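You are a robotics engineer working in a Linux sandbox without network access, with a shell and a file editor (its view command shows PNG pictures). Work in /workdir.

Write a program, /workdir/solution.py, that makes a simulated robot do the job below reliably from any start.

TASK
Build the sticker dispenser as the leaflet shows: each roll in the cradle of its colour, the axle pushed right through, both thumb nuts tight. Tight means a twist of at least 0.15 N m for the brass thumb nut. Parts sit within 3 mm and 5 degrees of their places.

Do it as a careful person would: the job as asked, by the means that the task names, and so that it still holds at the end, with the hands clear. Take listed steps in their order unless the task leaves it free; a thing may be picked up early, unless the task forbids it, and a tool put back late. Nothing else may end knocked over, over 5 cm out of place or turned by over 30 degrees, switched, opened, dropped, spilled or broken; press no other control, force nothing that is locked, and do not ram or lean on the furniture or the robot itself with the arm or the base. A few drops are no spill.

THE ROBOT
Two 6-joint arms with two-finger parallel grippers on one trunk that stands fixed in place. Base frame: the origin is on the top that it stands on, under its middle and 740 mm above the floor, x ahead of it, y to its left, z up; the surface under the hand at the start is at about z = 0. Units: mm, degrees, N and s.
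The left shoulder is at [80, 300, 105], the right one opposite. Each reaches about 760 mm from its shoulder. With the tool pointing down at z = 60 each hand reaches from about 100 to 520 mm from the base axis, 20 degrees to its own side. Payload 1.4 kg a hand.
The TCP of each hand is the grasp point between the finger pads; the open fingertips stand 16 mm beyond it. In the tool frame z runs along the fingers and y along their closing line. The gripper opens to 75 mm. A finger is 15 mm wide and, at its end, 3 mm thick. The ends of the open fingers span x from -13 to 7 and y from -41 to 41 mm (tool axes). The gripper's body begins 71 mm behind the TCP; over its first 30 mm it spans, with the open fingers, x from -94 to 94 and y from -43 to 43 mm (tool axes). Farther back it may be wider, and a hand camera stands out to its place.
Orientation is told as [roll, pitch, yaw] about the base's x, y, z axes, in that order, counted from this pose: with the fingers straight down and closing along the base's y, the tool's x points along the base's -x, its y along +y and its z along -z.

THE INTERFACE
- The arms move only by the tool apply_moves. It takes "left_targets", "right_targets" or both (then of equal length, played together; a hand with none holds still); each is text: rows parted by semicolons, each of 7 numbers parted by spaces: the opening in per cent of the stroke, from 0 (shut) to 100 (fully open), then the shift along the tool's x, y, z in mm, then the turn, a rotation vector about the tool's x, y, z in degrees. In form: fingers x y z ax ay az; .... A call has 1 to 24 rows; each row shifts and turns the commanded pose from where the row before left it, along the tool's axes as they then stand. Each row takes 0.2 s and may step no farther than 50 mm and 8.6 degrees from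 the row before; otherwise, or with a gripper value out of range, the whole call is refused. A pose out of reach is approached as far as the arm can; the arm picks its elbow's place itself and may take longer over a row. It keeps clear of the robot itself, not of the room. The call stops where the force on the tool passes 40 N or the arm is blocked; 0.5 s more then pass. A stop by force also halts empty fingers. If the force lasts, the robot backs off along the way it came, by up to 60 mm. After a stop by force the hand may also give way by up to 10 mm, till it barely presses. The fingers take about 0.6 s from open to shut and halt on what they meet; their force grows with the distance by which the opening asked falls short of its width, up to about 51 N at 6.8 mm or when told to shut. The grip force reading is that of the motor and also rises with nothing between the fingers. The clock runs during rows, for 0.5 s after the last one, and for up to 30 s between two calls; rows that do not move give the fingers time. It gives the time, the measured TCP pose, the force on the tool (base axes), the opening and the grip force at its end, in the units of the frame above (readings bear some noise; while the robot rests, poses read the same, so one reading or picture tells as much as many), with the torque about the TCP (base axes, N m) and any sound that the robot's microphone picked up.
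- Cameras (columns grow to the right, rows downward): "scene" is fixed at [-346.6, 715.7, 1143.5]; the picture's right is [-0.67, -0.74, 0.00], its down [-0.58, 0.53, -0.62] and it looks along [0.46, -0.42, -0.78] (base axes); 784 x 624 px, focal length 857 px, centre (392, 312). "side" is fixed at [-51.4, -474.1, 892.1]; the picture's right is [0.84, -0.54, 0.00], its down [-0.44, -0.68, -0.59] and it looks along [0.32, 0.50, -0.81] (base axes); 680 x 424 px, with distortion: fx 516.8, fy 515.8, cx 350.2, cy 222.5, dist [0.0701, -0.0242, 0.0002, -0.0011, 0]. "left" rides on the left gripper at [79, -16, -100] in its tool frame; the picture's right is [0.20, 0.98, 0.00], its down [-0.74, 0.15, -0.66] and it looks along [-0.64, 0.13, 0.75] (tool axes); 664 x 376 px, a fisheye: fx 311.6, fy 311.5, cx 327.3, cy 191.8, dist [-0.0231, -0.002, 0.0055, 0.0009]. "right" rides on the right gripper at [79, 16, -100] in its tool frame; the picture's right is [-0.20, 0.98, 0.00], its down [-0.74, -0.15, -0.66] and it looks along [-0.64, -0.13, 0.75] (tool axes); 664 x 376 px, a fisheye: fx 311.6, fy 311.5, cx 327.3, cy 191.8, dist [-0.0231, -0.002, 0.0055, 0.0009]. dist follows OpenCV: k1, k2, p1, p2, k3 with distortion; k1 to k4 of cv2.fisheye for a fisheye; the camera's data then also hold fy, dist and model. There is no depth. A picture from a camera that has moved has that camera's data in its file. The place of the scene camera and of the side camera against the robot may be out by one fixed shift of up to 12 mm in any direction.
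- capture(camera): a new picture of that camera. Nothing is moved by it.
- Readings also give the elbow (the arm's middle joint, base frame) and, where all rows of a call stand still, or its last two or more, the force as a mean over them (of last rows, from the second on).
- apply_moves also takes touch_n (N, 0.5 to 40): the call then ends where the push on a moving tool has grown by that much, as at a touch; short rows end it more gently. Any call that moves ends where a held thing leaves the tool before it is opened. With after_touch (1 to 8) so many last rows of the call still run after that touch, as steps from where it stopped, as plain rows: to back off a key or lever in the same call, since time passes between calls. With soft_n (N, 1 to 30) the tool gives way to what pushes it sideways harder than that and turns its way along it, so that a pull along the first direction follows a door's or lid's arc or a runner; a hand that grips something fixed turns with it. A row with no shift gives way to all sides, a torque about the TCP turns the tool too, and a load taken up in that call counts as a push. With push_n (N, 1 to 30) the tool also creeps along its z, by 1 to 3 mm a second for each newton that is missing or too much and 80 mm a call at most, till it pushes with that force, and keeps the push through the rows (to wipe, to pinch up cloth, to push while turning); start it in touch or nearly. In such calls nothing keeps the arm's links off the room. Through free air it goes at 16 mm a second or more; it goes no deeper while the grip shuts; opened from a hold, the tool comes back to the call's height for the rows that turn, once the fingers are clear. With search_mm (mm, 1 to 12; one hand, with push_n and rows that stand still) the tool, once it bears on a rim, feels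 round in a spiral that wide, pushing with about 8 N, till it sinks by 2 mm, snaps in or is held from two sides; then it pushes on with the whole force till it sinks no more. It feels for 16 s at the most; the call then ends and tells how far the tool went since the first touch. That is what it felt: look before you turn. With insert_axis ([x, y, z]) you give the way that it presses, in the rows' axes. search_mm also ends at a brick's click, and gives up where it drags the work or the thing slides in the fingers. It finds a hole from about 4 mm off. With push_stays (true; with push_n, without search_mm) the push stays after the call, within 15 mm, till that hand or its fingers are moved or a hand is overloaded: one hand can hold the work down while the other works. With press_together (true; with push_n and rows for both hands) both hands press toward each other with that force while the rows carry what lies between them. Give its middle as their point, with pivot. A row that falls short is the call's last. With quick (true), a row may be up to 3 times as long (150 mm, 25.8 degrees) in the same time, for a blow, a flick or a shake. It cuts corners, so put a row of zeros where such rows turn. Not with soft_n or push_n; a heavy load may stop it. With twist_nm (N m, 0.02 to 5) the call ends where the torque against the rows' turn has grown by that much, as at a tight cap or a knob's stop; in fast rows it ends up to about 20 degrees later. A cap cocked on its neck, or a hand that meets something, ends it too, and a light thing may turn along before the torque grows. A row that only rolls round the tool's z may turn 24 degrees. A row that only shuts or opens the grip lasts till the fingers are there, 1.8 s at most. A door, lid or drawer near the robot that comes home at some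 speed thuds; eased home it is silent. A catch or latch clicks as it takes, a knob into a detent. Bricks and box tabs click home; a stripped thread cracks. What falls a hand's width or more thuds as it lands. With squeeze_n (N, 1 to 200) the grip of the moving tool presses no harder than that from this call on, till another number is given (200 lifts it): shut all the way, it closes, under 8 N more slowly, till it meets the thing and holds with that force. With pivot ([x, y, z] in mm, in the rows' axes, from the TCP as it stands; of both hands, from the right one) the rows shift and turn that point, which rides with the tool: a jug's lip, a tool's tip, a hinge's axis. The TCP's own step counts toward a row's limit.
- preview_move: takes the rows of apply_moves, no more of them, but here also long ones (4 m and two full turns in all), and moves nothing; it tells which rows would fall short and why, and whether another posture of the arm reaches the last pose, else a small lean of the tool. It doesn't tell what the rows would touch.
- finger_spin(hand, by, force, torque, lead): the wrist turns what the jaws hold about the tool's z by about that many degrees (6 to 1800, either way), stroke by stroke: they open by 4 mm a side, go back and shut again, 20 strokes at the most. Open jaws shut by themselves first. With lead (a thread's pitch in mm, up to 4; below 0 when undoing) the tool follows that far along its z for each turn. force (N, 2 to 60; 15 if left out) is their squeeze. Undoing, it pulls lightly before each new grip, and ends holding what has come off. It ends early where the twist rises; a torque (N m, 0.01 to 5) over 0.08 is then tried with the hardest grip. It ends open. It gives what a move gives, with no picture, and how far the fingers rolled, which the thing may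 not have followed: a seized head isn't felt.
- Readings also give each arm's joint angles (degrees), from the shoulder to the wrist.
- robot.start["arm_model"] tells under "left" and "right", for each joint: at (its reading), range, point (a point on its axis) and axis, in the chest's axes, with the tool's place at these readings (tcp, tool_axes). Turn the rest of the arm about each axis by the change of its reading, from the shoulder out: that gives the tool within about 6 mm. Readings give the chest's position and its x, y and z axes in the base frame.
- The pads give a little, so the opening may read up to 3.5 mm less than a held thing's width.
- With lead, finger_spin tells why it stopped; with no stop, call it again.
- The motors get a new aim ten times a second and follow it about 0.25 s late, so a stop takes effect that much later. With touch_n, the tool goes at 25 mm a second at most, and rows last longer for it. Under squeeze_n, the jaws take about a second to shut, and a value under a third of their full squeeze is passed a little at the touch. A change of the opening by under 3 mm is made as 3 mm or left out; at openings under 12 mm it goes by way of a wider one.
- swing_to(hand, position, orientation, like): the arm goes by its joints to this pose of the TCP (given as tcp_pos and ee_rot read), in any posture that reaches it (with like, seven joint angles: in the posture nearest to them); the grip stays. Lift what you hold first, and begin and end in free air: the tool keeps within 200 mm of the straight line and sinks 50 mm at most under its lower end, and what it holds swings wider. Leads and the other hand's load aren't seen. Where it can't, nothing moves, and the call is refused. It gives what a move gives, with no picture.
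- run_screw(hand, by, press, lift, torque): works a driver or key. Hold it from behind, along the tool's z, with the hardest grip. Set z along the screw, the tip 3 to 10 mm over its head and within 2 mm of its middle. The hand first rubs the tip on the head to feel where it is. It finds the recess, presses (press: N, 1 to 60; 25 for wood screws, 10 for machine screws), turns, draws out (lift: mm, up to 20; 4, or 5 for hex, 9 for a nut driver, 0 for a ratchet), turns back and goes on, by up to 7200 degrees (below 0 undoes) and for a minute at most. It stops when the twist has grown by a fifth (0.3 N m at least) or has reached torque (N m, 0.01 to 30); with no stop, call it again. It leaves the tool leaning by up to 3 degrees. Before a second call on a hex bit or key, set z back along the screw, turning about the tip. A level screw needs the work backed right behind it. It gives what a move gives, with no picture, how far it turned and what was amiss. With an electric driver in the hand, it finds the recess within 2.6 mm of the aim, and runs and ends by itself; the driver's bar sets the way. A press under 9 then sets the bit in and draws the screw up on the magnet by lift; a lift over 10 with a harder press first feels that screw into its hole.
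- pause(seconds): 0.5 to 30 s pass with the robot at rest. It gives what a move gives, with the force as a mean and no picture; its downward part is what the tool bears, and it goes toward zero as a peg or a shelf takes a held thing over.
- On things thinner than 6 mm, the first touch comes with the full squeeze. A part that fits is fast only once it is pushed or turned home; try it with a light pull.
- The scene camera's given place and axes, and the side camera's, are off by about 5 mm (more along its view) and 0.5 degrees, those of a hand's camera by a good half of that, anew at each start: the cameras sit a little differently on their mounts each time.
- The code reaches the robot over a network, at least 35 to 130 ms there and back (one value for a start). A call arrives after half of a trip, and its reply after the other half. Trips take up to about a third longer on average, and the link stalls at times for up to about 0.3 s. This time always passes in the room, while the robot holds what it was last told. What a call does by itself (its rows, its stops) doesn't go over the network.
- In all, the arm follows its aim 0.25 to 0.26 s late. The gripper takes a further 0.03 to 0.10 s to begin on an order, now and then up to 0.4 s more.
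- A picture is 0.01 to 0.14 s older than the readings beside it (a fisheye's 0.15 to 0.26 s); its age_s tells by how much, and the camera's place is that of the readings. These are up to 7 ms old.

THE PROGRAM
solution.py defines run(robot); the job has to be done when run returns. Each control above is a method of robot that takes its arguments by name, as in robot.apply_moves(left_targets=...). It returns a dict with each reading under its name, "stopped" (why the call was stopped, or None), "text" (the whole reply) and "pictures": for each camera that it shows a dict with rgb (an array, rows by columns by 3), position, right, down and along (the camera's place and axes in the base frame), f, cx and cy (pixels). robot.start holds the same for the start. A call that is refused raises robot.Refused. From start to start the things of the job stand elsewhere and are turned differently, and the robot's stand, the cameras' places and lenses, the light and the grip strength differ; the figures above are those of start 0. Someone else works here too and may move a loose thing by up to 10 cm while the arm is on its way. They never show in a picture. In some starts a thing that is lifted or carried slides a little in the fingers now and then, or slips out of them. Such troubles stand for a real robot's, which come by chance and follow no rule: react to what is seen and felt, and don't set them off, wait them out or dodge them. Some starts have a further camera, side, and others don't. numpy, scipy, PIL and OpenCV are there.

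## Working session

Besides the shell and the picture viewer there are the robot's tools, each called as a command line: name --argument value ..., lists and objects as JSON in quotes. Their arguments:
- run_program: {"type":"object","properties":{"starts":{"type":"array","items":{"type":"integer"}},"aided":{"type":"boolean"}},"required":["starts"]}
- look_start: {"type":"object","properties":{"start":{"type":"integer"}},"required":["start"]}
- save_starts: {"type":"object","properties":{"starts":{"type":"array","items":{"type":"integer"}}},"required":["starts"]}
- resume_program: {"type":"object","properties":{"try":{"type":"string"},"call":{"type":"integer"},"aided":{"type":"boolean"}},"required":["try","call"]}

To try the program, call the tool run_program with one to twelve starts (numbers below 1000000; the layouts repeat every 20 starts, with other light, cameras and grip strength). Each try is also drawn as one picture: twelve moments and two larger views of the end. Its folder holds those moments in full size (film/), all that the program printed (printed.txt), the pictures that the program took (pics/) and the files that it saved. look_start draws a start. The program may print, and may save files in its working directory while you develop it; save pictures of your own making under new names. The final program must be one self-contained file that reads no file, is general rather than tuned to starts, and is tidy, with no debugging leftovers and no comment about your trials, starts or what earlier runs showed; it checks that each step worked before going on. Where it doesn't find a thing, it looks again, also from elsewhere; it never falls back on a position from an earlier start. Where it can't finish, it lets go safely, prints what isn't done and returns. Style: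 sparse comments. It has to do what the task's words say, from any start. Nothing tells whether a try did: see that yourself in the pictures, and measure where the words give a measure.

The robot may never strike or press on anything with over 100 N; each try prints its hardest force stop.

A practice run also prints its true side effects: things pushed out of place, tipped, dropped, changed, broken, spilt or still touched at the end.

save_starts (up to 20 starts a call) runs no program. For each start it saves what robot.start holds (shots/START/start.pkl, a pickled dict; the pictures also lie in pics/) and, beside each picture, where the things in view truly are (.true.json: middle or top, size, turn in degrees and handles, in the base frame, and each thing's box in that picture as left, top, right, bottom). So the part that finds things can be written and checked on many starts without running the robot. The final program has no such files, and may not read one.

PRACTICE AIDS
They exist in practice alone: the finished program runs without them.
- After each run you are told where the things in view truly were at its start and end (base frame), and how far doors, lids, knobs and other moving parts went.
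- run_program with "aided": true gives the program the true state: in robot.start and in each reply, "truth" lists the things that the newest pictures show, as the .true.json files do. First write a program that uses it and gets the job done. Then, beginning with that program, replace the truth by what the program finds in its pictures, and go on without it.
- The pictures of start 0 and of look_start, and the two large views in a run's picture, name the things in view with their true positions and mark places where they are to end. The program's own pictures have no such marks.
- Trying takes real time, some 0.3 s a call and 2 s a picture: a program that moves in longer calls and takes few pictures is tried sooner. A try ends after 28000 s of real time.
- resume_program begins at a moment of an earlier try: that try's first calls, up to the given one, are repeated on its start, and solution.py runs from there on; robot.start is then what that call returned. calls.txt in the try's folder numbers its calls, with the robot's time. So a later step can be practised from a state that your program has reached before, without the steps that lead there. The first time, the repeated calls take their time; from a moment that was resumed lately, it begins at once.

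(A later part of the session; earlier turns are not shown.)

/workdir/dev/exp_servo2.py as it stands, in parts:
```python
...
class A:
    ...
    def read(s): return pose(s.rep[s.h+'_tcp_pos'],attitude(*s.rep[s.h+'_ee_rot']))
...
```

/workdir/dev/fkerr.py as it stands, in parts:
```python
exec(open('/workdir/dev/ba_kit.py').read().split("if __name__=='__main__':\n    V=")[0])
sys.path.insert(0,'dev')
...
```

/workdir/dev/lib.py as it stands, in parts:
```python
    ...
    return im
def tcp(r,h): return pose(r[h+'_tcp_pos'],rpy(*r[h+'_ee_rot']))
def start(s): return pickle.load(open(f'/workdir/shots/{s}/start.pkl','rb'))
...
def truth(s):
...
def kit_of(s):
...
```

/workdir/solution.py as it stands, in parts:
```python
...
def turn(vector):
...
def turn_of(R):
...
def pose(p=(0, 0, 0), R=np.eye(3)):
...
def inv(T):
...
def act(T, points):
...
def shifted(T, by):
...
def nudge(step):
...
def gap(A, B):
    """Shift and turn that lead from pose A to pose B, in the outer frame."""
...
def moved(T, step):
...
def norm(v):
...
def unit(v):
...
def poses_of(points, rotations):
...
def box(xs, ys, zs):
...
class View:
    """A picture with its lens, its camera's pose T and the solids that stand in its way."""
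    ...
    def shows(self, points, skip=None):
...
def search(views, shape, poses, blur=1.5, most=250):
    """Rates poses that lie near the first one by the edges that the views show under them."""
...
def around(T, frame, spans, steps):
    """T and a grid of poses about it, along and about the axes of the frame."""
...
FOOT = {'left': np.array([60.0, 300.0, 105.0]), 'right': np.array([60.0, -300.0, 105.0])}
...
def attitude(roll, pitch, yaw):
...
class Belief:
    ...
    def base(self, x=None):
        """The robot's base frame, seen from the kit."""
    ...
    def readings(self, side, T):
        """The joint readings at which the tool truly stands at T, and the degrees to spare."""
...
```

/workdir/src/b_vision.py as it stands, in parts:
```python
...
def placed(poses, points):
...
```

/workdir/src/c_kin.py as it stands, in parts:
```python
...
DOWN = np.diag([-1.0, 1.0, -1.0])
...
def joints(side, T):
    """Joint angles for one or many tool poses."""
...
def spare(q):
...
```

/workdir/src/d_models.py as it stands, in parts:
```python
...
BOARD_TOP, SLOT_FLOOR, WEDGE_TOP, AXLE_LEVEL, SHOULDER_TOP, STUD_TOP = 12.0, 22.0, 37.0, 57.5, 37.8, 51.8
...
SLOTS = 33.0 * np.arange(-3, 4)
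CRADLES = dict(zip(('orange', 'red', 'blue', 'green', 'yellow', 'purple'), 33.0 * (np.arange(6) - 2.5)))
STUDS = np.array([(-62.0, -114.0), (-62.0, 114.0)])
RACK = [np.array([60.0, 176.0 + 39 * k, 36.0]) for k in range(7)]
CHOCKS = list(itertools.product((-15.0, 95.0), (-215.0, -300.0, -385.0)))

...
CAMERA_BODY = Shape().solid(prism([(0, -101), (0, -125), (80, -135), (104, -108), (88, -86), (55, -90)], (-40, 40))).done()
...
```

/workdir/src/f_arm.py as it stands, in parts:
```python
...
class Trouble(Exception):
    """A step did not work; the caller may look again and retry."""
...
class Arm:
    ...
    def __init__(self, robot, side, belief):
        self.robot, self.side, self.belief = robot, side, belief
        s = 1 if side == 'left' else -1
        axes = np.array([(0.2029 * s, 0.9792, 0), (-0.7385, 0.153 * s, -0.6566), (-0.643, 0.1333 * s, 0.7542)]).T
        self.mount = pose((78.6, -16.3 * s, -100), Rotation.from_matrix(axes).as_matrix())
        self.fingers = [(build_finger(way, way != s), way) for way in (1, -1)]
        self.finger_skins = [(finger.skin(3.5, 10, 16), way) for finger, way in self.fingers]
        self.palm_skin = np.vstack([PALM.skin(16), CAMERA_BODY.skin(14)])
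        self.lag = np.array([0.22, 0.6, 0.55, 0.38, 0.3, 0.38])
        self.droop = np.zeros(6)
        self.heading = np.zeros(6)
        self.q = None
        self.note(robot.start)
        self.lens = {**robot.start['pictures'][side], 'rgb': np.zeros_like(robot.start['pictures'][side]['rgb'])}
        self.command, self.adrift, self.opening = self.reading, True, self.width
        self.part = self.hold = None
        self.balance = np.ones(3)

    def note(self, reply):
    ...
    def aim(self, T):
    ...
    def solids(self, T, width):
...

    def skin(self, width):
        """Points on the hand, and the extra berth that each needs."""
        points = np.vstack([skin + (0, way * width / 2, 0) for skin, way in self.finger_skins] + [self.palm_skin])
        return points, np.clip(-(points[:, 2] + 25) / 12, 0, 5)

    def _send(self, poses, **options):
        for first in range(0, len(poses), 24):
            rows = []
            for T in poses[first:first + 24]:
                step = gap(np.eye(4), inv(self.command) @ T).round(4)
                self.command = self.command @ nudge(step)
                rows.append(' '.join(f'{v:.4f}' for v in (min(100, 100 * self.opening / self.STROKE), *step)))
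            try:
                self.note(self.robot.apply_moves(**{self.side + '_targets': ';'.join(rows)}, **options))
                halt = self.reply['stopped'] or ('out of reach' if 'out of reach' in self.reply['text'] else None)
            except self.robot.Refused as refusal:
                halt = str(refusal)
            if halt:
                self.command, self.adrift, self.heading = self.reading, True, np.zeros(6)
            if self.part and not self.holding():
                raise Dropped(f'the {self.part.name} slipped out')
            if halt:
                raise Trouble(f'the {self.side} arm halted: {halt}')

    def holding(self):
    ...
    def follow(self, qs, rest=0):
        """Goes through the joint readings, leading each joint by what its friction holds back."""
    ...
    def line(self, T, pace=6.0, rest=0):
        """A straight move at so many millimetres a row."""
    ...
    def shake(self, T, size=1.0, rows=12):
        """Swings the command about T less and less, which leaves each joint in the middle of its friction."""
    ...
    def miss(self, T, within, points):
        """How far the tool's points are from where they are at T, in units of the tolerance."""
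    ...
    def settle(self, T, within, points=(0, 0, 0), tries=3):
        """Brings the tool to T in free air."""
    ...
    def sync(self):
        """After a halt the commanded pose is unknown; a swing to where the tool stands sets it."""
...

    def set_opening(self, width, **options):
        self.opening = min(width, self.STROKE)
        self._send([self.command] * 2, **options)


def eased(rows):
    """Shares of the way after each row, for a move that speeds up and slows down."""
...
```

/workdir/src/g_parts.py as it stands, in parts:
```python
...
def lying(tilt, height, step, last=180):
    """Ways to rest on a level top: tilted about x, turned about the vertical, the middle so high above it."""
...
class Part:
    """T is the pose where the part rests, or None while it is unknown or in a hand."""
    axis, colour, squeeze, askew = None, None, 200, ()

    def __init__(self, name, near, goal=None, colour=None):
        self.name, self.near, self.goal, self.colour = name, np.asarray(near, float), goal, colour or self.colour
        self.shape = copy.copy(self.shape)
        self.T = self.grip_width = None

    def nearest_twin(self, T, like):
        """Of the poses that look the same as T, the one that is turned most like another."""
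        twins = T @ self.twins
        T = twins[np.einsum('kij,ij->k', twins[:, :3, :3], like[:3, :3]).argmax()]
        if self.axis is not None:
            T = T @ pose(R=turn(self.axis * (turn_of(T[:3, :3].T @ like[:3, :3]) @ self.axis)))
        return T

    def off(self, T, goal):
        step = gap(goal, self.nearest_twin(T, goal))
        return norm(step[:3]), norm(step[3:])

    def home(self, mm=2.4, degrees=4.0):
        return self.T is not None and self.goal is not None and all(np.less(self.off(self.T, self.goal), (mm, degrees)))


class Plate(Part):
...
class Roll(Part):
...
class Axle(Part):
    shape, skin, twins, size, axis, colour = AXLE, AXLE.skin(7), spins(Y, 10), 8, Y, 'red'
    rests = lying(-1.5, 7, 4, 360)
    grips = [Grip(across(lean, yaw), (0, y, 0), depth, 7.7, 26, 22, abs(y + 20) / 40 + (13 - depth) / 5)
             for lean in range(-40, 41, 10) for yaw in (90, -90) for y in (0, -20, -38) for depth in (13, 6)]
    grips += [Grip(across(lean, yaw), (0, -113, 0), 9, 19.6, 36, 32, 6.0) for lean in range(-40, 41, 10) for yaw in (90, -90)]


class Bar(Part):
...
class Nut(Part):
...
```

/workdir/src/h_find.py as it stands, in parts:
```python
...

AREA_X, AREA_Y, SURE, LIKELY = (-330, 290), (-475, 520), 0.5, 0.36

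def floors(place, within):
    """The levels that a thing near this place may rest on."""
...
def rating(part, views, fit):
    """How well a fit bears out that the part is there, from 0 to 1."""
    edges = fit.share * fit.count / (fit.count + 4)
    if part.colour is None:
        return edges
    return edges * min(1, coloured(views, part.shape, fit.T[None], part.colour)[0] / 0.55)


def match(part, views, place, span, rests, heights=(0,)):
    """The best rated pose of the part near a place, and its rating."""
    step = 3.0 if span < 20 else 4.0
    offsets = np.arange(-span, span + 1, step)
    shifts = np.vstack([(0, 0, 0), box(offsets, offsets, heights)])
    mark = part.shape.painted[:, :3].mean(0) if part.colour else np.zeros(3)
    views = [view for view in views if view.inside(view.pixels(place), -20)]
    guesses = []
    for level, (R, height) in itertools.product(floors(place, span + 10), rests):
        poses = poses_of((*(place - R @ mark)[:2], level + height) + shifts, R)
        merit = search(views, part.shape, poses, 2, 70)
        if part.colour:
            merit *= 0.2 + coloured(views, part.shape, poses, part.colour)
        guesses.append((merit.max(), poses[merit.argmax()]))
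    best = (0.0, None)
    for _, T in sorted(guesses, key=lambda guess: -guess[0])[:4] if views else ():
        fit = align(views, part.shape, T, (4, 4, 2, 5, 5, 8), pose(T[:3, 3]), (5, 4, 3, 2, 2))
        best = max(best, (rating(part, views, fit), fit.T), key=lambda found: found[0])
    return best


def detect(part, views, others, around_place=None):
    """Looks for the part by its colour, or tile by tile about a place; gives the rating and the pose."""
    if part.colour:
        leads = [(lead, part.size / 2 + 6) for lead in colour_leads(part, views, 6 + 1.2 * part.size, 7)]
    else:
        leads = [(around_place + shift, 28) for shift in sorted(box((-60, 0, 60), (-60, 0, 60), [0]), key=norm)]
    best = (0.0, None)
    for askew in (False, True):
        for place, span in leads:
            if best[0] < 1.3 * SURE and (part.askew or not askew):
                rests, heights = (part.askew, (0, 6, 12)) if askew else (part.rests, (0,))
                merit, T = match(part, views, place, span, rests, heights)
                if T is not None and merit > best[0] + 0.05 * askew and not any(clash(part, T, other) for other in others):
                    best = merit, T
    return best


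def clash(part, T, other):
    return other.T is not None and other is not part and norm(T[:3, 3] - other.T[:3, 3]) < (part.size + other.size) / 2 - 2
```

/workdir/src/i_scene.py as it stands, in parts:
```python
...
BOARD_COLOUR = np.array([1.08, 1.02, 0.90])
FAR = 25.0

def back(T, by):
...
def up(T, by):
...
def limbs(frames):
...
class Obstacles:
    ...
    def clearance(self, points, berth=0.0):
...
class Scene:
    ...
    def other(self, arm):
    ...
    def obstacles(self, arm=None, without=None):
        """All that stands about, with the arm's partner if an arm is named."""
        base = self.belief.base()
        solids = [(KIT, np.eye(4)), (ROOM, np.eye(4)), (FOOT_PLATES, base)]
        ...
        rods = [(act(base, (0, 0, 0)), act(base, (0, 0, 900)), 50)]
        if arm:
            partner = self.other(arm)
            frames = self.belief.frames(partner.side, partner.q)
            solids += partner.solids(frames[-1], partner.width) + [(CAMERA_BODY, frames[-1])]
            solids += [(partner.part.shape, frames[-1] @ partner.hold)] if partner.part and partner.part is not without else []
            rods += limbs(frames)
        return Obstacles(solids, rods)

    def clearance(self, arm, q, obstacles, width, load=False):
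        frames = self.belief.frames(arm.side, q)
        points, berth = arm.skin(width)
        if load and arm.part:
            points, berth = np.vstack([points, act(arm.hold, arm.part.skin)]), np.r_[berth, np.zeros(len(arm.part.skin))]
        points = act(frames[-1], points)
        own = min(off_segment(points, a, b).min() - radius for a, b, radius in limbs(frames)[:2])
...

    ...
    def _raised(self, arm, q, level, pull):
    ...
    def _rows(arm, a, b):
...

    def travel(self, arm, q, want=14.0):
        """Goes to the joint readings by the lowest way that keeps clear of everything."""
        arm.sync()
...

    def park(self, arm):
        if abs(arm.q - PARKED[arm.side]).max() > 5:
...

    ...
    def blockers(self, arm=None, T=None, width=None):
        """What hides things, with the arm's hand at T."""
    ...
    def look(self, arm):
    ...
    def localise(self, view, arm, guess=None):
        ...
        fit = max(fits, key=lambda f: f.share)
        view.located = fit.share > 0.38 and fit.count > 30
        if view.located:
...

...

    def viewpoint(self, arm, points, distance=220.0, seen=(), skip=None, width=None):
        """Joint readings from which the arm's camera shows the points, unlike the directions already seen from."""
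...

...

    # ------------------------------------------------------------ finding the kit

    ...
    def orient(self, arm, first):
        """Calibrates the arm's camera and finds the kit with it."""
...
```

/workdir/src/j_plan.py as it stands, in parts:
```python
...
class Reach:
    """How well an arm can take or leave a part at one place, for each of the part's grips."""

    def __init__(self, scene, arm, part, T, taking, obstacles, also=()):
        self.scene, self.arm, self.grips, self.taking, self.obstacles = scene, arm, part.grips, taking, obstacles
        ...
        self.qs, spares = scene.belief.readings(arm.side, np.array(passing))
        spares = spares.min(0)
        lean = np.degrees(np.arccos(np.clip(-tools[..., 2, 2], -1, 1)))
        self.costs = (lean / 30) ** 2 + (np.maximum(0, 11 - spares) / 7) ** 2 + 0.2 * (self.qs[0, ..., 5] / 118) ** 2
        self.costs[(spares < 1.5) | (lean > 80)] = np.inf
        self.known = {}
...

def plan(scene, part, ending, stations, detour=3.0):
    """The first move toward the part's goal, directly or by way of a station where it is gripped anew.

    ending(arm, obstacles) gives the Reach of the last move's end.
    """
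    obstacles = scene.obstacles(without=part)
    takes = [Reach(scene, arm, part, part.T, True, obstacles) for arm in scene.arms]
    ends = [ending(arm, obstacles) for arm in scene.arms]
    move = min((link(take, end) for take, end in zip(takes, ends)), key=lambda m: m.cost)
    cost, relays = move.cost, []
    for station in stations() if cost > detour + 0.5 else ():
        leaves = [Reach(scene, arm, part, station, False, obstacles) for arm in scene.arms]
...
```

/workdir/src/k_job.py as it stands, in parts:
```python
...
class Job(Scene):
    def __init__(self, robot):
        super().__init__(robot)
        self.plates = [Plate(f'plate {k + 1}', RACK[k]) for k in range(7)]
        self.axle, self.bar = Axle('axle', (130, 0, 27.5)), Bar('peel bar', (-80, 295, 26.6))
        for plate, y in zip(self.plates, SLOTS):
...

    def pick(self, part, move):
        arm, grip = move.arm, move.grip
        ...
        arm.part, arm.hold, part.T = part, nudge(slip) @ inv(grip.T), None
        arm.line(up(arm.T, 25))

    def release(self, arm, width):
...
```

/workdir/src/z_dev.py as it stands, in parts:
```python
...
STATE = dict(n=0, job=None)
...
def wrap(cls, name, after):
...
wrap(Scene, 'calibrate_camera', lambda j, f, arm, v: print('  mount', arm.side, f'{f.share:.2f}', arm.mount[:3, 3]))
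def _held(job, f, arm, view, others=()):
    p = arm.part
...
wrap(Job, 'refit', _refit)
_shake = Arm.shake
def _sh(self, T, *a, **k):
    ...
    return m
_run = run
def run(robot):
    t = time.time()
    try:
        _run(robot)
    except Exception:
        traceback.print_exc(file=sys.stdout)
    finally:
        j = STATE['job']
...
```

```bash
cd /workdir && python - <<'EOF'
p='src/h_find.py'; s=open(p).read()
s=s.replace("fit.count / (fit.count + 4)","fit.count / (fit.count + 8)")
s=s.replace("def detect(part, views, others, around_place=None):","def detect(part, views, obstacles, about):")
s=s.replace("(around_place + shift, 28)","(about + shift, 28)")
s=s.replace("not any(clash(part, T, other) for other in others)","obstacles.clearance(act(T, part.skin)) > -2.5")
s=s[:s.index("\n\ndef clash(")]
s=s.replace("SURE, LIKELY = (-330, 290), (-475, 520), 0.5, 0.36","SURE, LIKELY = (-330, 290), (-475, 520), 0.48, 0.33")
open(p,'w').write(s)

p='src/i_scene.py'; s=open(p).read()
old=s[s.index("        if arm:\n            partner"):s.index("        return Obstacles(solids, rods)")]
new='''        partner = self.other(arm)
        for q in [partner.q, *partner.reserved] if arm else ():
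            frames = self.belief.frames(partner.side, q)
            solids += partner.solids(frames[-1], partner.width) + [(CAMERA_BODY, frames[-1])]
            solids += [(partner.part.shape, frames[-1] @ partner.hold)] if partner.part else []
            rods += limbs(frames)
'''
s=s.replace(old,new)
old=s[s.index("    def travel("):s.index("    def park(")]
new='''    def _slack(self, arm, probes, obstacles, want):
        """By how much a way keeps clearer than it must; near its ends it may come as close as they do."""
        width = arm.width if arm.part else max(arm.width, arm.opening)
        rooms = np.array([self.clearance(arm, q, obstacles, width, True) for q in probes])
        tools = np.array([self.belief.frames(arm.side, q)[-1] for q in probes])
        lows = placed(tools, arm.skin(width, True)[0][::3])[..., 2].min(1)
        needs, floor = want, CRUISE
        for end in (0, -1):
            way = tools[:, :3, 3] - tools[end, :3, 3]
            needs = np.minimum(needs, rooms[end] + 0.15 * norm(way) - 2)
            floor = np.minimum(floor, lows[end] + 0.7 * norm(way[:, :2]) - 25)
        return min((rooms - needs).min(), (lows - floor).min() / 10)

    def travel(self, arm, q, want=14.0):
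        """Goes to the joint readings by the lowest way that keeps clear of everything."""
        arm.sync()
        obstacles, ways = self.obstacles(arm), []
        for level, pull in [(0, 0), (110, 0), (135, 0), (160, 0), (200, 0), (160, 50), (240, 0), (220, 70), (160, -50), (220, -80), (280, 100)]:
            stops = [arm.q, self._raised(arm, arm.q, level, pull), self._raised(arm, q, level, pull), q]
            legs = [(a, b, self._rows(arm, a, b)) for a, b in zip(stops, stops[1:]) if abs(a - b).max() > 0.05]
            if not legs:
                return
            probes = np.vstack([np.linspace(a, b, int(rows * 2.5) + 2) for a, b, rows in legs])
            ways.append((self._slack(arm, probes, obstacles, want), legs))
            if ways[-1][0] > 0:
                break
        slack, legs = max(ways, key=lambda way: way[0])
        if slack < 4 - want:
            raise Trouble(f'no free way for the {arm.side} arm')
        arm.follow([a + (b - a) * share for a, b, rows in legs for share in eased(rows)], rest=2)

'''
s=s.replace(old,new)
s=s.replace("""        points, berth = arm.skin(width)
        if load and arm.part:
            points, berth = np.vstack([points, act(arm.hold, arm.part.skin)]), np.r_[berth, np.zeros(len(arm.part.skin))]
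""","""        points, berth = arm.skin(width, load)
""")
s=s.replace("FAR = 25.0","FAR, CRUISE = 30.0, 78.0")
s=s.replace("fit.share > 0.38 and fit.count > 30","fit.share > 0.45 and fit.count > 30")
old=s[s.index("    def viewpoint("):s.index("    # ------------------------------------------------------------ finding the kit")]
new='''    def viewpoint(self, arm, points, distance, seen=(), skip=None, along=None):
        """Joint readings from which the arm's camera shows the points, and its line of sight.

        The line is unlike those already seen along, and as near as may be to the axis `along`.
        """
        points = np.asarray(points, float).reshape(-1, 3)
        turns = np.vstack([LEANS] * len(AIMS))
        sights = np.vstack([LEANS @ aim for aim, _, _ in AIMS])
        ranges, costs = (np.repeat([aim[k] for aim in AIMS], len(LEANS)) for k in (1, 2))
        stand = poses_of(points.mean(0) - sights * distance * ranges[:, None] - turns @ arm.mount[:3, 3], turns)
        qs, spares = self.belief.readings(arm.side, stand)
        costs = costs + 2 * (1 + sights[:, 2]) + 2 * (1 + turns[:, 2, 2]) + abs(qs - arm.q).max(1) / 100
        for direction in seen:
            costs += 3 * np.clip(1 - norm(sights - direction) / 0.6, 0, 1)
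        if along is not None:
            costs += 7 * np.maximum(0.7 - abs(sights @ along), 0)
        costs[spares < 3] = np.inf
        obstacles, probe, best = self.obstacles(arm), View(arm.lens), (np.inf, None, None)
        for k in np.argsort(costs)[:900]:
            if costs[k] >= best[0]:
                break
            if stand[k, 2, 3] > CRUISE + 20 and self.clearance(arm, qs[k], obstacles, arm.opening, True) > 20:
                probe.T, probe.blockers = stand[k] @ arm.mount, self.blockers(arm, stand[k], arm.opening)
                best = min(best, (costs[k] + 8 * (1 - probe.shows(points, skip).mean()), qs[k], sights[k]), key=lambda b: b[0])
        if best[1] is None:
            raise Trouble(f'no place to look from for the {arm.side} arm')
        return best[1:]

    def inspect(self, arm, points, distance, seen=None, **wishes):
        arm.opening = arm.STROKE
        q, sight = self.viewpoint(arm, points, distance, seen or (), **wishes)
        if seen is not None:
            seen.append(sight)
        self.travel(arm, q)
        return self.look(arm)

'''
s=s.replace(old,new)
s=s.replace("FAR, CRUISE =","""LEANS = np.array([attitude(r, p, 0) @ turn(Z * y) for r in range(-45, 46, 15) for p in range(-45, 46, 15) for y in range(0, 360, 30)])
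AIMS = [(unit(np.array([-0.42, side, 0.9])), far, cost + 1.5 * abs(side))
        for side in (0, 0.6, -0.6) for far, cost in ((1, 0), (1.25, 0.6), (1.55, 1.5))]
FAR, CRUISE =""")
open(p,'w').write(s)

p='src/f_arm.py'; s=open(p).read()
old=s[s.index("    def skin("):s.index("    def _send(")]
new='''    def skin(self, width, load=False):
        """Points on the hand and on what it holds, and the extra berth that each needs."""
        hand = np.vstack([skin + (0, way * width / 2, 0) for skin, way in self.finger_skins] + [self.palm_skin])
        held = act(self.hold, self.part.skin) if load and self.part else np.zeros((0, 3))
        return np.vstack([hand, held]), np.r_[np.clip(-(hand[:, 2] + 25) / 12, 0, 5), np.zeros(len(held))]

'''
s=s.replace(old,new)
s=s.replace("        self.part = self.hold = None\n","        self.part = self.hold = None\n        self.reserved = []\n")
s=s.replace("""    def set_opening(""","""    def spin(self, degrees, **options):
        self.note(self.robot.finger_spin(hand=self.side, by=degrees, **options))
        self.command, self.adrift, self.opening, self.heading = self.reading, True, self.width, np.zeros(6)

    def set_opening(""")
open(p,'w').write(s)

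p='src/j_plan.py'; s=open(p).read()
old=s[s.index("    def __init__(self, scene, arm, part, T, taking"):s.index("        spares = spares.min(0)")]
new='''    def __init__(self, scene, arm, part, T, taking, obstacles, passing=lambda tools: [up(tools, 25)], upright=False):
        self.scene, self.arm, self.grips, self.taking, self.obstacles = scene, arm, part.grips, taking, obstacles
        self.places = T @ part.twins
        tools = self.places[:, None] @ np.array([grip.T for grip in self.grips])
        self.qs, spares = scene.belief.readings(arm.side, np.array([tools, back(tools, 42), *passing(tools)]))
'''
s=s.replace(old,new)
s=s.replace("(spares < 1.5) | (lean > 80)","(spares < 1.5) | (lean > (3 if upright else 80))")
s=s.replace("def plan(scene, part, ending, stations, detour=3.0):","def plan(scene, part, goal, stations, detour=3.0, **ending):")
s=s.replace('''    """The first move toward the part's goal, directly or by way of a station where it is gripped anew.

    ending(arm, obstacles) gives the Reach of the last move's end.
    """
''','''    """The first move toward the goal, directly or by way of a station where the part is gripped anew."""
''')
s=s.replace("ends = [ending(arm, obstacles) for arm in scene.arms]","ends = [Reach(scene, arm, part, goal, False, obstacles, **ending) for arm in scene.arms]")
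s=s.replace("for station in stations() if cost","for station in stations if cost")
open(p,'w').write(s)
EOF
cat > src/k_hands.py <<'EOF'


# ---------------------------------------------------------------- finding, taking and setting down

class Lost(Trouble):
    pass


class Workshop(Scene):
    def nearer(self, place):
        """The arms, the one whose foot is nearer to the place first."""
        return sorted(self.arms, key=lambda arm: norm(act(self.belief.base(), FOOT[arm.side]) - place))

    def glance(self, points, distance, seen=None, **wishes):
        """A view of the points by whichever arm can give one, or None."""
        for arm in self.nearer(np.mean(points, axis=0)):
            try:
                self.park(self.other(arm))
                return self.inspect(arm, points, distance, seen, **wishes)
            except Trouble:
                continue
        return None

    def record(self, part, T, views=()):
        part.T, part.near = T, T[:3, 3]
        for view in views:
            view.blockers = [b for b in view.blockers if b[0] is not part.shape] + [(part.shape, T, 0.7)]
            view.open = {}

    def refit(self, part, views, T=None):
        """Corrects the pose of a resting part; False if the views do not show it there."""
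        T = part.T if T is None else T
        frame = pose(T[:3, 3])
        sigma = (3, 3, 1, 1.5, 1.5, 4) if len(views) == 1 else (3, 3, 3, 4, 4, 4)
        poses = around(T, frame, (6, 6, 0, 0, 0, 9), (1.5, 1.5, 1, 1, 1, 3))
        merit = search(views, part.shape, poses, 1.2, 100) - 0.004 * norm(poses[:, :3, 3] - T[:3, 3])
        fits = [align(views, part.shape, T, sigma, frame, (4, 3, 2, 2), start) for start in (T, poses[merit.argmax()])]
        merit, fit = max(((rating(part, views, fit), fit) for fit in fits), key=lambda found: found[0])
        if merit > LIKELY:
            self.record(part, part.nearest_twin(fit.T, T), views)
        return merit > LIKELY

    def study(self, part, T):
        """Looks closely from two sides at what seems to be the part."""
        seen = []
        views = [view for view in (self.glance(act(T, part.skin[::5]), 200, seen) for _ in range(2)) if view]
        mark = act(T, part.mark)
        found = [match(part, views, mark, 9, [(T[:3, :3], T[2, 3] - floors(mark, 0.01)[0])], (-6, 0, 6)), match(part, views, mark, 12, part.rests)]
        if max(merit for merit, _ in found) < 1.3 * SURE:
            found.append(match(part, views, mark, 12, part.askew, (0, 6, 12, 20)))
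        merit, T = max(found, key=lambda f: f[0])
        if merit > SURE:
            self.record(part, T)
        return merit > SURE

    def find(self, part, views=()):
        """Searches ever farther from where the part was last known."""
        part.T, views, refuted = None, list(views), []
        spots = sorted(box(np.linspace(-230, 190, 4), np.linspace(-400, 440, 6), [20]), key=lambda spot: norm(spot - part.near))
        near = part.near * (1, 1, 0) + 20 * Z
        for wanted, spot in [(1, near), (2, near)] + [(n, spot) for n in (1, 2) for spot in spots]:
            patch = spot + box((-75, 0, 75), (-75, 0, 75), [0])
            close = [view for view in views if norm(view.T[:3, 3] - spot) < 430]
            if sum(view.shows(patch).mean() > 0.75 for view in close) < wanted:
                view = self.glance(patch, 260, [unit(spot - view.T[:3, 3]) for view in close])
                if view is None:
                    continue
                views.append(view)
                close.append(view)
            elif part.colour:
                continue
            merit, T = detect(part, close[-3:], self.obstacles(), spot)
            if merit > LIKELY and all(norm(T[:3, 3] - place) > 10 for place in refuted):
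                if self.study(part, T):
                    return
                refuted.append(T[:3, 3])
        raise Lost(f'the {part.name} is nowhere to be seen')

    def fit_held(self, arm, views):
        """Finds how the part sits in the fingers, where it may have slid, and gives its pose."""
        part, tool = arm.part, views[0].tool
        T, frame = tool @ arm.hold, tool @ pose((0, 0, 5))
        poses = around(T, frame, (5, 0, 12, 0, 12, 0), (1, 1, 1, 1, 3, 1))
        slides, tilts = poses[:, :3, 3] - T[:3, 3], norm(turn_of(poses[:, :3, :3] @ T[:3, :3].T))
        odds = norm(slides * (0.004, 0.004, 0.002)) + 0.008 * np.maximum(slides[:, 2], 0) + 0.002 * tilts
        best = poses[(search(views, part.shape, poses, 1.0, 120) - odds).argmax()]
        fit = align(views, part.shape, best, (1, 0.4, 1.5, 0.5, 1.5, 0.5), frame, (3, 2, 2))
        if fit.share > 0.35:
            arm.hold = inv(tool) @ part.nearest_twin(fit.T, T)
        return tool @ arm.hold

    def see_held(self, arm, watched=False):
        return self.fit_held(arm, [self.look(hand) for hand in ([arm, self.other(arm)] if watched else [arm])])

    def watch(self, arm, points, along, poses):
        """Brings the other hand's camera to see points of the held part, clear of the poses that this will pass."""
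        arm.reserved = [arm.aim(T @ inv(arm.hold)) for T in poses]
        try:
            self.inspect(self.other(arm), points, 210, skip=arm.part.shape, along=along)
            return True
        except Trouble:
            return False
        finally:
            arm.reserved = []

    def pick(self, part, move):
        arm, grip = move.arm, move.grip
        self.park(self.other(arm))
        part.T, arm.opening = move.start, grip.wide
        self.travel(arm, arm.aim(back(part.T @ grip.T, 42)))
        if not self.refit(part, [self.look(arm)]):
            part.T = None
            raise Trouble(f'the {part.name} is not where it was')
        if not np.less(part.off(part.T, move.start), (4, 6)).all():
            raise Trouble(f'the {part.name} has moved')
        tool = part.T @ grip.T
        if arm.miss(back(tool, 42), 2, (0, 0, 0)) > 1:
            arm.line(back(tool, 30))
            arm.settle(back(tool, 30), (2, 2, 4), tries=1)
        arm.line(tool, rest=1)
        arm.line(tool) if arm.miss(tool, 2.5, (0, 0, 0)) > 1 else None
        slip = gap(np.eye(4), inv(arm.T) @ tool) * (1, 0, 1, 0, 1, 0)
        arm.set_opening(0, squeeze_n=part.squeeze)
        if not grip.width - min(4.5, grip.width / 2) < arm.width < grip.width + 2.5:
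            part.T = None
            raise Trouble(f'the fingers did not close on the {part.name}')
        part.grip_width = arm.width
        arm.part, arm.hold, part.T = part, nudge(slip) @ inv(grip.T), None
        arm.line(up(arm.T, 25))

    def release(self, arm, width):
        part, arm.part = arm.part, None
        self.record(part, arm.T @ arm.hold)
        arm.set_opening(width)
        arm.line(back(arm.T, 40), 8, rest=1)
        if not self.refit(part, [self.look(arm)]):
            part.T = None

    def bring(self, arm, T, within, points, watched=False):
        """Moves the held part in free air until the pictures show its points where they are at T."""
        arm.line(T @ inv(arm.hold))
        for _ in range(4):
            arm.settle(T @ inv(arm.hold), np.multiply(within, 0.85), act(arm.hold, points))
            if (abs(act(self.see_held(arm, watched), points) - act(T, points)) < within).all():
                return

    def seat(self, arm, goal, heights, within, points=(0, 0, 0), watched=False, along=None):
        """Lowers the held part into its seat from the first height, and again from the second if it does not sit."""
        self.travel(arm, arm.aim(up(goal, heights[0] + 12) @ inv(arm.hold)))
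        now, watching = self.see_held(arm), False
        for attempt in range(5):
            if not watching and (watched or attempt == 2):
                watching = self.watch(arm, act(now, arm.part.skin[::4]), along, [goal, up(goal, 70)])
                self.see_held(arm, watching)
            self.bring(arm, up(goal, heights[attempt > 0]), within, points, watching)
            for wiggle in (False, True):
                pressed = up(goal, -3.5) @ inv(arm.hold)
                arm.shake(pressed, 1.3) if wiggle else arm.line(pressed, 4, rest=1)
                now = self.see_held(arm, watching)
                off = act(now, points) - act(goal, points)
                if (abs(off[..., :2]) < 1.8).all() and (off[..., 2] < 2.5).all():
                    return
        raise Trouble(f'the {arm.part.name} does not sit down')
EOF
cat > src/l_job.py <<'EOF'


# ---------------------------------------------------------------- the job

class Job(Workshop):
    def __init__(self, robot):
        super().__init__(robot)
        self.plates = [Plate(f'plate {k + 1}', RACK[k], pose((0, y, SLOT_FLOOR + 24))) for k, y in enumerate(SLOTS)]
        self.rolls = [Roll(f'{colour} roll', (40, -300, 40), pose((0, y, AXLE_LEVEL)), colour) for colour, y in reversed(CRADLES.items())]
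        self.axle = Axle('axle', AXLE_REST, pose((0, 0.7, AXLE_LEVEL)))
        self.bar = Bar('peel bar', BAR_REST, pose((STUDS[0, 0], 0, SHOULDER_TOP + 2.3)))
        self.nuts = [Nut(f'thumb nut {k + 1}', (-110, -300, 18), pose((*stud, SHOULDER_TOP + 10.6))) for k, stud in enumerate(STUDS[::-1])]
        self.parts = [*self.plates, *self.rolls, self.axle, self.bar, *self.nuts]

    def survey(self):
        left, right = self.arms
        stored = [*self.plates, self.axle, self.bar]
        for part in stored:
            part.T = pose(part.near)
        self.park(right)
        self.orient(left, True)
        self.inspect(left, box((-80, 100), (176, 410), [62]), 260)
        self.park(left)
        views = [self.orient(right, False)]
        for x, y in ((70, -220), (70, -370), (-90, -300)):
            view = self.glance(box((x - 80, x, x + 80), (y - 80, y, y + 80), [40]), 260)
            views += [view] if view else []
        for part in self.rolls + self.nuts:
            merit, T = detect(part, views, self.obstacles(), part.near)
            if merit > 1.15 * SURE:
                self.record(part, T, views)
        for part in self.rolls + self.nuts:
            if part.T is None:
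                self.find(part, views)
                self.record(part, part.T, views)

    def stations(self, part):
        """Free places where the part can be set down to be gripped anew."""
        if isinstance(part, Plate):
            places = [plate.goal for plate in self.plates] + [pose(place) for place in RACK]
        elif isinstance(part, Roll):
            places = [roll.goal for roll in self.rolls] + [pose((x, y, BOARD_TOP + 27.5)) for x, y in CHOCKS]
        elif isinstance(part, Nut):
            places = [pose((x, y, BOARD_TOP + 6)) for x, ys in ((-112, (-160, -80, 0, 80)), (40, (-180, -340)), (-55, (-255, -345))) for y in ys]
        else:
            places = [pose(AXLE_REST if part is self.axle else BAR_REST)]
        others = [other for other in self.parts if other is not part and other.T is not None]
        taken = Obstacles([(other.shape, other.T) for other in others])
        return [T for T in places if taken.clearance(act(T, part.skin)) > 2.5]

    def set_down(self, move, goal):
        arm = move.arm
        if isinstance(arm.part, Plate):
            self.seat(arm, goal, (15, 15), (1.6, 0.8, 2.5), (0, 0, -24), along=Y)
        elif isinstance(arm.part, Roll):
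            self.seat(arm, goal, (46, 8), (2.0, 1.3, 3.0), along=X)
        else:
            self.seat(arm, goal, (12, 8), (2.0, 2.0, 3.0), along=X)
        self.release(arm, move.grip.loose)

    def thread_axle(self, move):
        arm, tip = move.arm, (0, 123, 0)
        entry = shifted(move.end, Y * (SLOTS[0] - 6.5 - act(move.end, tip)[1]))
        self.travel(arm, arm.aim(up(entry, 15) @ inv(arm.hold)))
        now = self.see_held(arm)
        watching = self.watch(arm, act(now, np.outer(range(-100, 121, 20), Y)) - 12 * Z, X, [entry, move.end, up(move.end, 50)])
        self.see_held(arm, watching)
        for _ in range(5):
            self.bring(arm, entry, (1.0, 2.5, 1.0), [tip, (0, 0, 0)], watching)
            for share in (0.17, 0.6, 1.0):
                there = moved(entry, share * gap(entry, move.end)) @ inv(arm.hold)
                arm.line(there, 4, rest=1)
                if there[1, 3] - arm.T[1, 3] > 4:
                    break
            else:
                return self.release(arm, move.grip.loose)
        raise Trouble('the axle does not go through the plates')

    def push_axle(self, move):
        """Pushes the threaded axle home by its knob."""
        arm, part = move.arm, move.arm.part
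        there = move.end @ inv(arm.hold)
        arm.line(shifted(there, -12 * Y), 4)
        arm.line(shifted(there, 1.5 * Y), 3, rest=1)
        self.release(arm, move.grip.loose)

    def lay_bar(self, move):
        self.seat(move.arm, move.end, (18, 18), (0.7, 0.7, 2.5), [(0, -114, 0), (0, 114, 0)], True, X)
        self.release(move.arm, move.grip.loose)

    def screw_nut(self, move):
        arm, nut = move.arm, move.arm.part
        start = up(move.end, STUD_TOP - SHOULDER_TOP - 4.6)
        self.travel(arm, arm.aim(up(start, 16) @ inv(arm.hold)))
        self.see_held(arm)
        self.bring(arm, up(start, 4), (0.6, 0.6, 2), (0, 0, -6))
        arm.line(up(start, -4) @ inv(arm.hold), 2, rest=1)
        self.see_held(arm)
        self.record(nut, arm.T @ arm.hold)
        arm.part = None
        for _ in range(4):
            arm.spin(1080, force=15, torque=0.25, lead=1)
            self.refit(nut, [self.look(arm)])
        arm.line(back(arm.T, 40))
        self.refit(nut, [self.look(arm)])
        nut.tight = True

    def advance(self, part):
        """Takes the part one move nearer to its place."""
        goal, put, ending = part.goal, lambda move: self.set_down(move, move.end), {}
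        if isinstance(part, Roll):
            ending = {'passing': lambda tools: [up(tools, 30), up(tools, 58)]}
        elif isinstance(part, Nut):
            put, ending = self.screw_nut, {'upright': True, 'passing': lambda tools: [tools @ pose(R=turn(Z * a)) for a in (-45, 45)]}
        elif part is self.bar:
            put = self.lay_bar
        elif part is self.axle and norm(part.T[[0, 2], 3] - (0, AXLE_LEVEL)) < 8:
            move = plan(self, part, goal, [], passing=lambda tools: [shifted(tools, -50 * Y)])
            move.end = part.nearest_twin(move.end, move.start)
            self.pick(part, move, 0)
            return self.push_axle(move)
        elif part is self.axle:
            goal, put = shifted(goal, -108 * Y), self.thread_axle
            ending = {'passing': lambda tools: [shifted(tools, (0, -122, z)) for z in (0, 20)] + [shifted(tools, -60 * Y)]}
        move = plan(self, part, goal, self.stations(part), **ending)
        self.pick(part, move)
        put(move) if move.final else self.set_down(move, move.end)

    def install(self, part):
        for _ in range(7):
            try:
                if part.T is None:
                    self.find(part)
                if part.home() or getattr(part, 'tight', False):
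                    return
                self.advance(part)
            except Lost:
                raise
            except Trouble as trouble:
                print(f'{trouble}; trying again')
                self.recover()
        raise Trouble(f'the {part.name} is not in its place')

    def recover(self):
        for arm in self.arms:
            if arm.part and arm.holding():
                raise Lost('still holding')
            if arm.part:
                arm.part.near, arm.part = (arm.T @ arm.hold)[:3, 3], None
            if arm.T[2, 3] < 110:
                arm.set_opening(arm.width + 14 if arm.opening == 0 else arm.opening)
                arm.line(back(arm.T, 45))

    def work(self):
        self.survey()
        for part in self.parts:
            self.install(part)
        for arm in self.arms:
            self.park(arm)


def run(robot):
    Job(robot).work()
EOF
rm src/k_job.py
python - <<'EOF'
p='/workdir/src/k_hands.py'; s=open(p).read()
s=s.replace("def pick(self, part, move):","def pick(self, part, move, lift=25):").replace("        arm.line(up(arm.T, 25))\n","        if lift:\n            arm.line(up(arm.T, lift))\n")
open(p,'w').write(s)
p='/workdir/src/d_models.py'; s=open(p).read()
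s=s.replace("CHOCKS = list","AXLE_REST, BAR_REST = (130.0, 0.0, 27.5), (-80.0, 295.0, 26.6)\nCHOCKS = list")
open(p,'w').write(s)
p='/workdir/src/g_parts.py'; s=open(p).read()
s=s.replace("axis, colour, squeeze, askew = None, None, 200, ()","axis, colour, squeeze, askew, mark = None, None, 200, (), np.zeros(3)")
s=s.replace("    rests = lying(-1.5, 7, 4, 360)\n","    rests, mark = lying(-1.5, 7, 4, 360), -112 * Y\n")
open(p,'w').write(s)
p='/workdir/src/h_find.py'; s=open(p).read()
s=s.replace("    mark = part.shape.painted[:, :3].mean(0) if part.colour else np.zeros(3)\n","").replace("R @ mark","R @ part.mark")
open(p,'w').write(s)
p='/workdir/src/z_dev.py'; s=open(p).read()
old=s[s.index("def _held("):s.index("_shake = Arm.shake")]
new='''_align = align
def align(views, shape, *a, **k):
    STATE['fit'] = _align(views, shape, *a, **k); return STATE['fit']
def _held(job, T, arm, views):
    p = arm.part; f = STATE['fit']
    for v in views: v.rec['fits'].append((p.name, type(p).__name__, T))
    print(f'  held {p.name} {f.share:.2f}/{f.count:.0f} v{len(views)} at', gap(p.nearest_twin(p.goal, T), T).round(1), 'hold', arm.hold[:3, 3].round(1))
wrap(Job, 'fit_held', _held)
def _refit(job, ok, p, views, *a, **k):
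    f = STATE['fit']
    for v in views: v.rec['fits'].append((p.name, type(p).__name__, p.T if ok else f.T))
    print(f'  refit {p.name} {"ok" if ok else "FAILED"} {rating(p, views, f):.2f} n{f.count:.0f}', *((p.T[:3, 3].round(1), 'off %.1f mm %.1f deg' % p.off(p.T, p.goal)) if ok else ()))
wrap(Job, 'refit', _refit)
_detect = detect
def detect(p, views, *a):
    t = time.process_time(); m, T = _detect(p, views, *a)
    print(f'  detect {p.name} {m:.2f}', [v.n for v in views], *((T[:3, 3].round(1), 'y', T[:3, 1], 'z', T[:3, 2]) if T is not None else ()), f'{time.process_time() - t:.0f}s')
    return m, T
wrap(Job, 'study', lambda j, ok, p, T: print('  study', p.name, ok, p.T[:3, 3] if ok else ''))
wrap(Job, 'watch', lambda j, ok, *a: print('  watch', ok))
wrap(Arm, 'spin', lambda s, r, *a, **k: print('    spin', a, k, s.reply['stopped'], '|', [l for l in s.reply['text'].split('\\n') if not l.startswith(('left_', 'right_', 'chest'))], s.T[:3, 3], s.width, s.reply[s.side + '_wrist_torque']))
_note = Arm.note
def _n(self, reply):
    _note(self, reply)
    heard = [l for l in reply.get('text', '').split('\\n') if not l.startswith(('left_', 'right_', 'chest', 'time_s'))]
    if reply.get('stopped') or any('sound' in l or 'hear' in l for l in heard): print('    REPLY', reply.get('stopped'), heard)
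Arm.note = _n
'''
s=s.replace(old,new)
s=s.replace("_run = run\n","""_run = run
SKIP = open('/dev/null') and %SKIP%
_install = Job.install
def _inst(self, part):
    if not any(k in part.name for k in SKIP): _install(self, part)
Job.install = _inst
""".replace("open('/dev/null') and %SKIP%","()"))
s=s.replace("""        traceback.print_exc(file=sys.stdout)
""","""        traceback.print_exc(file=sys.stdout)
""")
open(p,'w').write(s)
EOF
cat > mk.sh <<'EOF'
#!/bin/bash
# mk.sh final | mk.sh [SKIP tuple]
cd /workdir
if [ "$1" = final ]; then cat src/[a-y]_*.py > solution.py; else cat src/[a-z]_*.py > solution.py
  [ -n "$1" ] && sed -i "s/^SKIP = ()/SKIP = $1/" solution.py; fi
python -m pyflakes solution.py 2>/dev/null | head; python -c "import ast;ast.parse(open('solution.py').read())"; wc -l solution.py; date
EOF
./mk.sh; cat dev/dry.py
```

```text
1707 solution.py
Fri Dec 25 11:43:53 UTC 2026
exec(open('/workdir/dev/lib.py').read())
class Fake:
    class Refused(Exception): pass
    def __init__(s,n): s.start=start(n)
for kx,ky in ((330,80),(330,-70),(330,180),(330,-20)):
    j=Job(Fake(1)); j.belief.kit=pose((kx,ky,0))
    for a in j.arms: a.q=PARKED[a.side]
    t=time.time();q,s=j.viewpoint(j.arms[0],box((-30,30),(-100,0,100),[42]),300);print(q,s,j.belief.frames('left',q)[-1][:3,3],time.time()-t)
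    for plate in j.plates:
        t=time.time()
        for _ in range(2):
            m=plan(j,plate,lambda arm,o:Reach(j,arm,plate,plate.goal,False,o),lambda:[p.goal for p in j.plates if p is not plate and not p.home(4,10)])
            print(plate.name,m.arm.side,round(m.cost,1),m.final,m.end[:3,3],(m.end@m.grip.T)[:3,2],(m.end@m.grip.T)[:3,0],round(time.time()-t,2))
            plate.T=m.end
            if m.final:break
```

```bash
cd /workdir && cat > dev/dry.py <<'EOF'
exec(open('/workdir/dev/lib.py').read())
import traceback
NUTS={0:[(147,-176,18),(129,-271,11,90)],1:[(230,-180,18),(215,-219,18)],2:[(230,-230,18),(259,-329,18)],3:[(191,-231,18),(129,-175,11,43)],4:[(252,-222,18),(176,-128,6)],
5:[(230,-130,18),(76,-167,6)],6:[(246,-281,18),(192,-338,18)],8:[(212,-124,18),(230,-80,18)],9:[(230,-230,18),(193,-300,18)],12:[(230,-80,18),(176,-187,6)],13:[(195,-174,18),(180,-130,18)],
15:[(125,-227,6),(180,-305,18)],16:[(230,-330,18),(166,-404,6)],18:[(230,-280,18),(223,-324,18)]}
class Fake:
    class Refused(Exception): pass
    def __init__(s,n):
        s.start=start(n); s.r=dict(s.start); s.r['stopped']=None; s.r['text']=''; s.t=0; s.grip=0
    def put(s,h,T):
        s.r[h+'_tcp_pos']=T[:3,3].copy(); s.r[h+'_ee_rot']=Rotation.from_matrix(T[:3,:3]@DOWN).as_euler('xyz',degrees=True)
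    def apply_moves(s,left_targets=None,right_targets=None,**k):
        h='left' if left_targets else 'right'; T=tcp(s.r,h)
        for row in (left_targets or right_targets).split(';'):
            v=np.array(row.split(),float); T=T@nudge(v[1:]); s.t+=.2
            q=joints(h,T)
            if spare(q)<-1.9: print('LIMIT',q)
        s.t+=.6; s.put(h,T); s.r[h+'_width']=max(v[0]*.755,s.grip if v[0]==0 else 0); return dict(s.r)
    def swing_to(s,**k): return dict(s.r)
    def finger_spin(s,**k): s.r['stopped']='twist'; r=dict(s.r); s.r['stopped']=None; return r
class V: pass
def look(self,arm):
    v=V(); v.tool=arm.T; v.T=arm.T@arm.mount; v.blockers=[]; v.located=True; self.robot.t+=.1; return v
Scene.look=look
Job.refit=lambda self,part,views,T=None: True
Job.fit_held=lambda self,arm,views: arm.T@arm.hold
_pick=Job.pick
def pick(self,part,move,*a):
    self.robot.grip=move.grip.width; g=move.start@move.grip.T; e=move.end@move.grip.T
    self.out.append(f"{part.name.split()[0][:3]}:{move.arm.side[0]}{move.cost:.1f}"+('' if move.final else f'>{move.end[:2,3].round(0)}')+(f'w{move.grip.width}' if move.grip.width in(22,19.6) and 'nut' not in part.name else ''))
    return _pick(self,part,move,*a)
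Job.pick=pick
_w=Job.watch
def watch(self,*a):
    r=_w(self,*a); self.out.append('W' if r else 'NOWATCH'); return r
Job.watch=watch
def setup(s):
    j=Job(Fake(s)); K=kit_of(s); j.belief.kit=pose(K); j.out=[]
    for a in j.arms: a.lag*=0; a.lag+=0.001
    for p in [*j.plates,j.axle,j.bar]: p.T=pose(p.near)
    for p in j.rolls:
        t=[t for t in truth(s) if t['name'].startswith(p.colour)][0]
        p.T=pose(t['centre']-K,turn(Z*(t['yaw']-90)))
    for p,n in zip(j.nuts,NUTS.get(s,[K+(-100,-260,18),K+(-100,-335,18)])): p.T=pose(np.array(n[:3])-K,turn(Y*(n[3] if len(n)>3 else 0)))
    return j
if __name__=='__main__':
  for s in map(int,sys.argv[1:]):
    j=setup(s); t=time.time()
    try:
        for a in j.arms: j.park(a)
        for p in j.parts:
            if isinstance(p,Plate): p.T=p.goal
            else: j.install(p)
    except Exception as e:
        print(repr(e)) if isinstance(e,Trouble) else traceback.print_exc()
    print(s,' '.join(j.out),f'sim {j.robot.t:.0f} cpu {time.time()-t:.0f}',flush=True)
EOF
export OMP_NUM_THREADS=1; timeout 500 python dev/dry.py 1 2>&1 | tail -20
```

```text
Trouble('the purple roll is not in its place')
1 pur:r2.8 pur:l0.6 pur:l0.7 pur:l0.7 pur:l0.7 pur:l0.7 pur:l0.7 sim 140 cpu 3
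```

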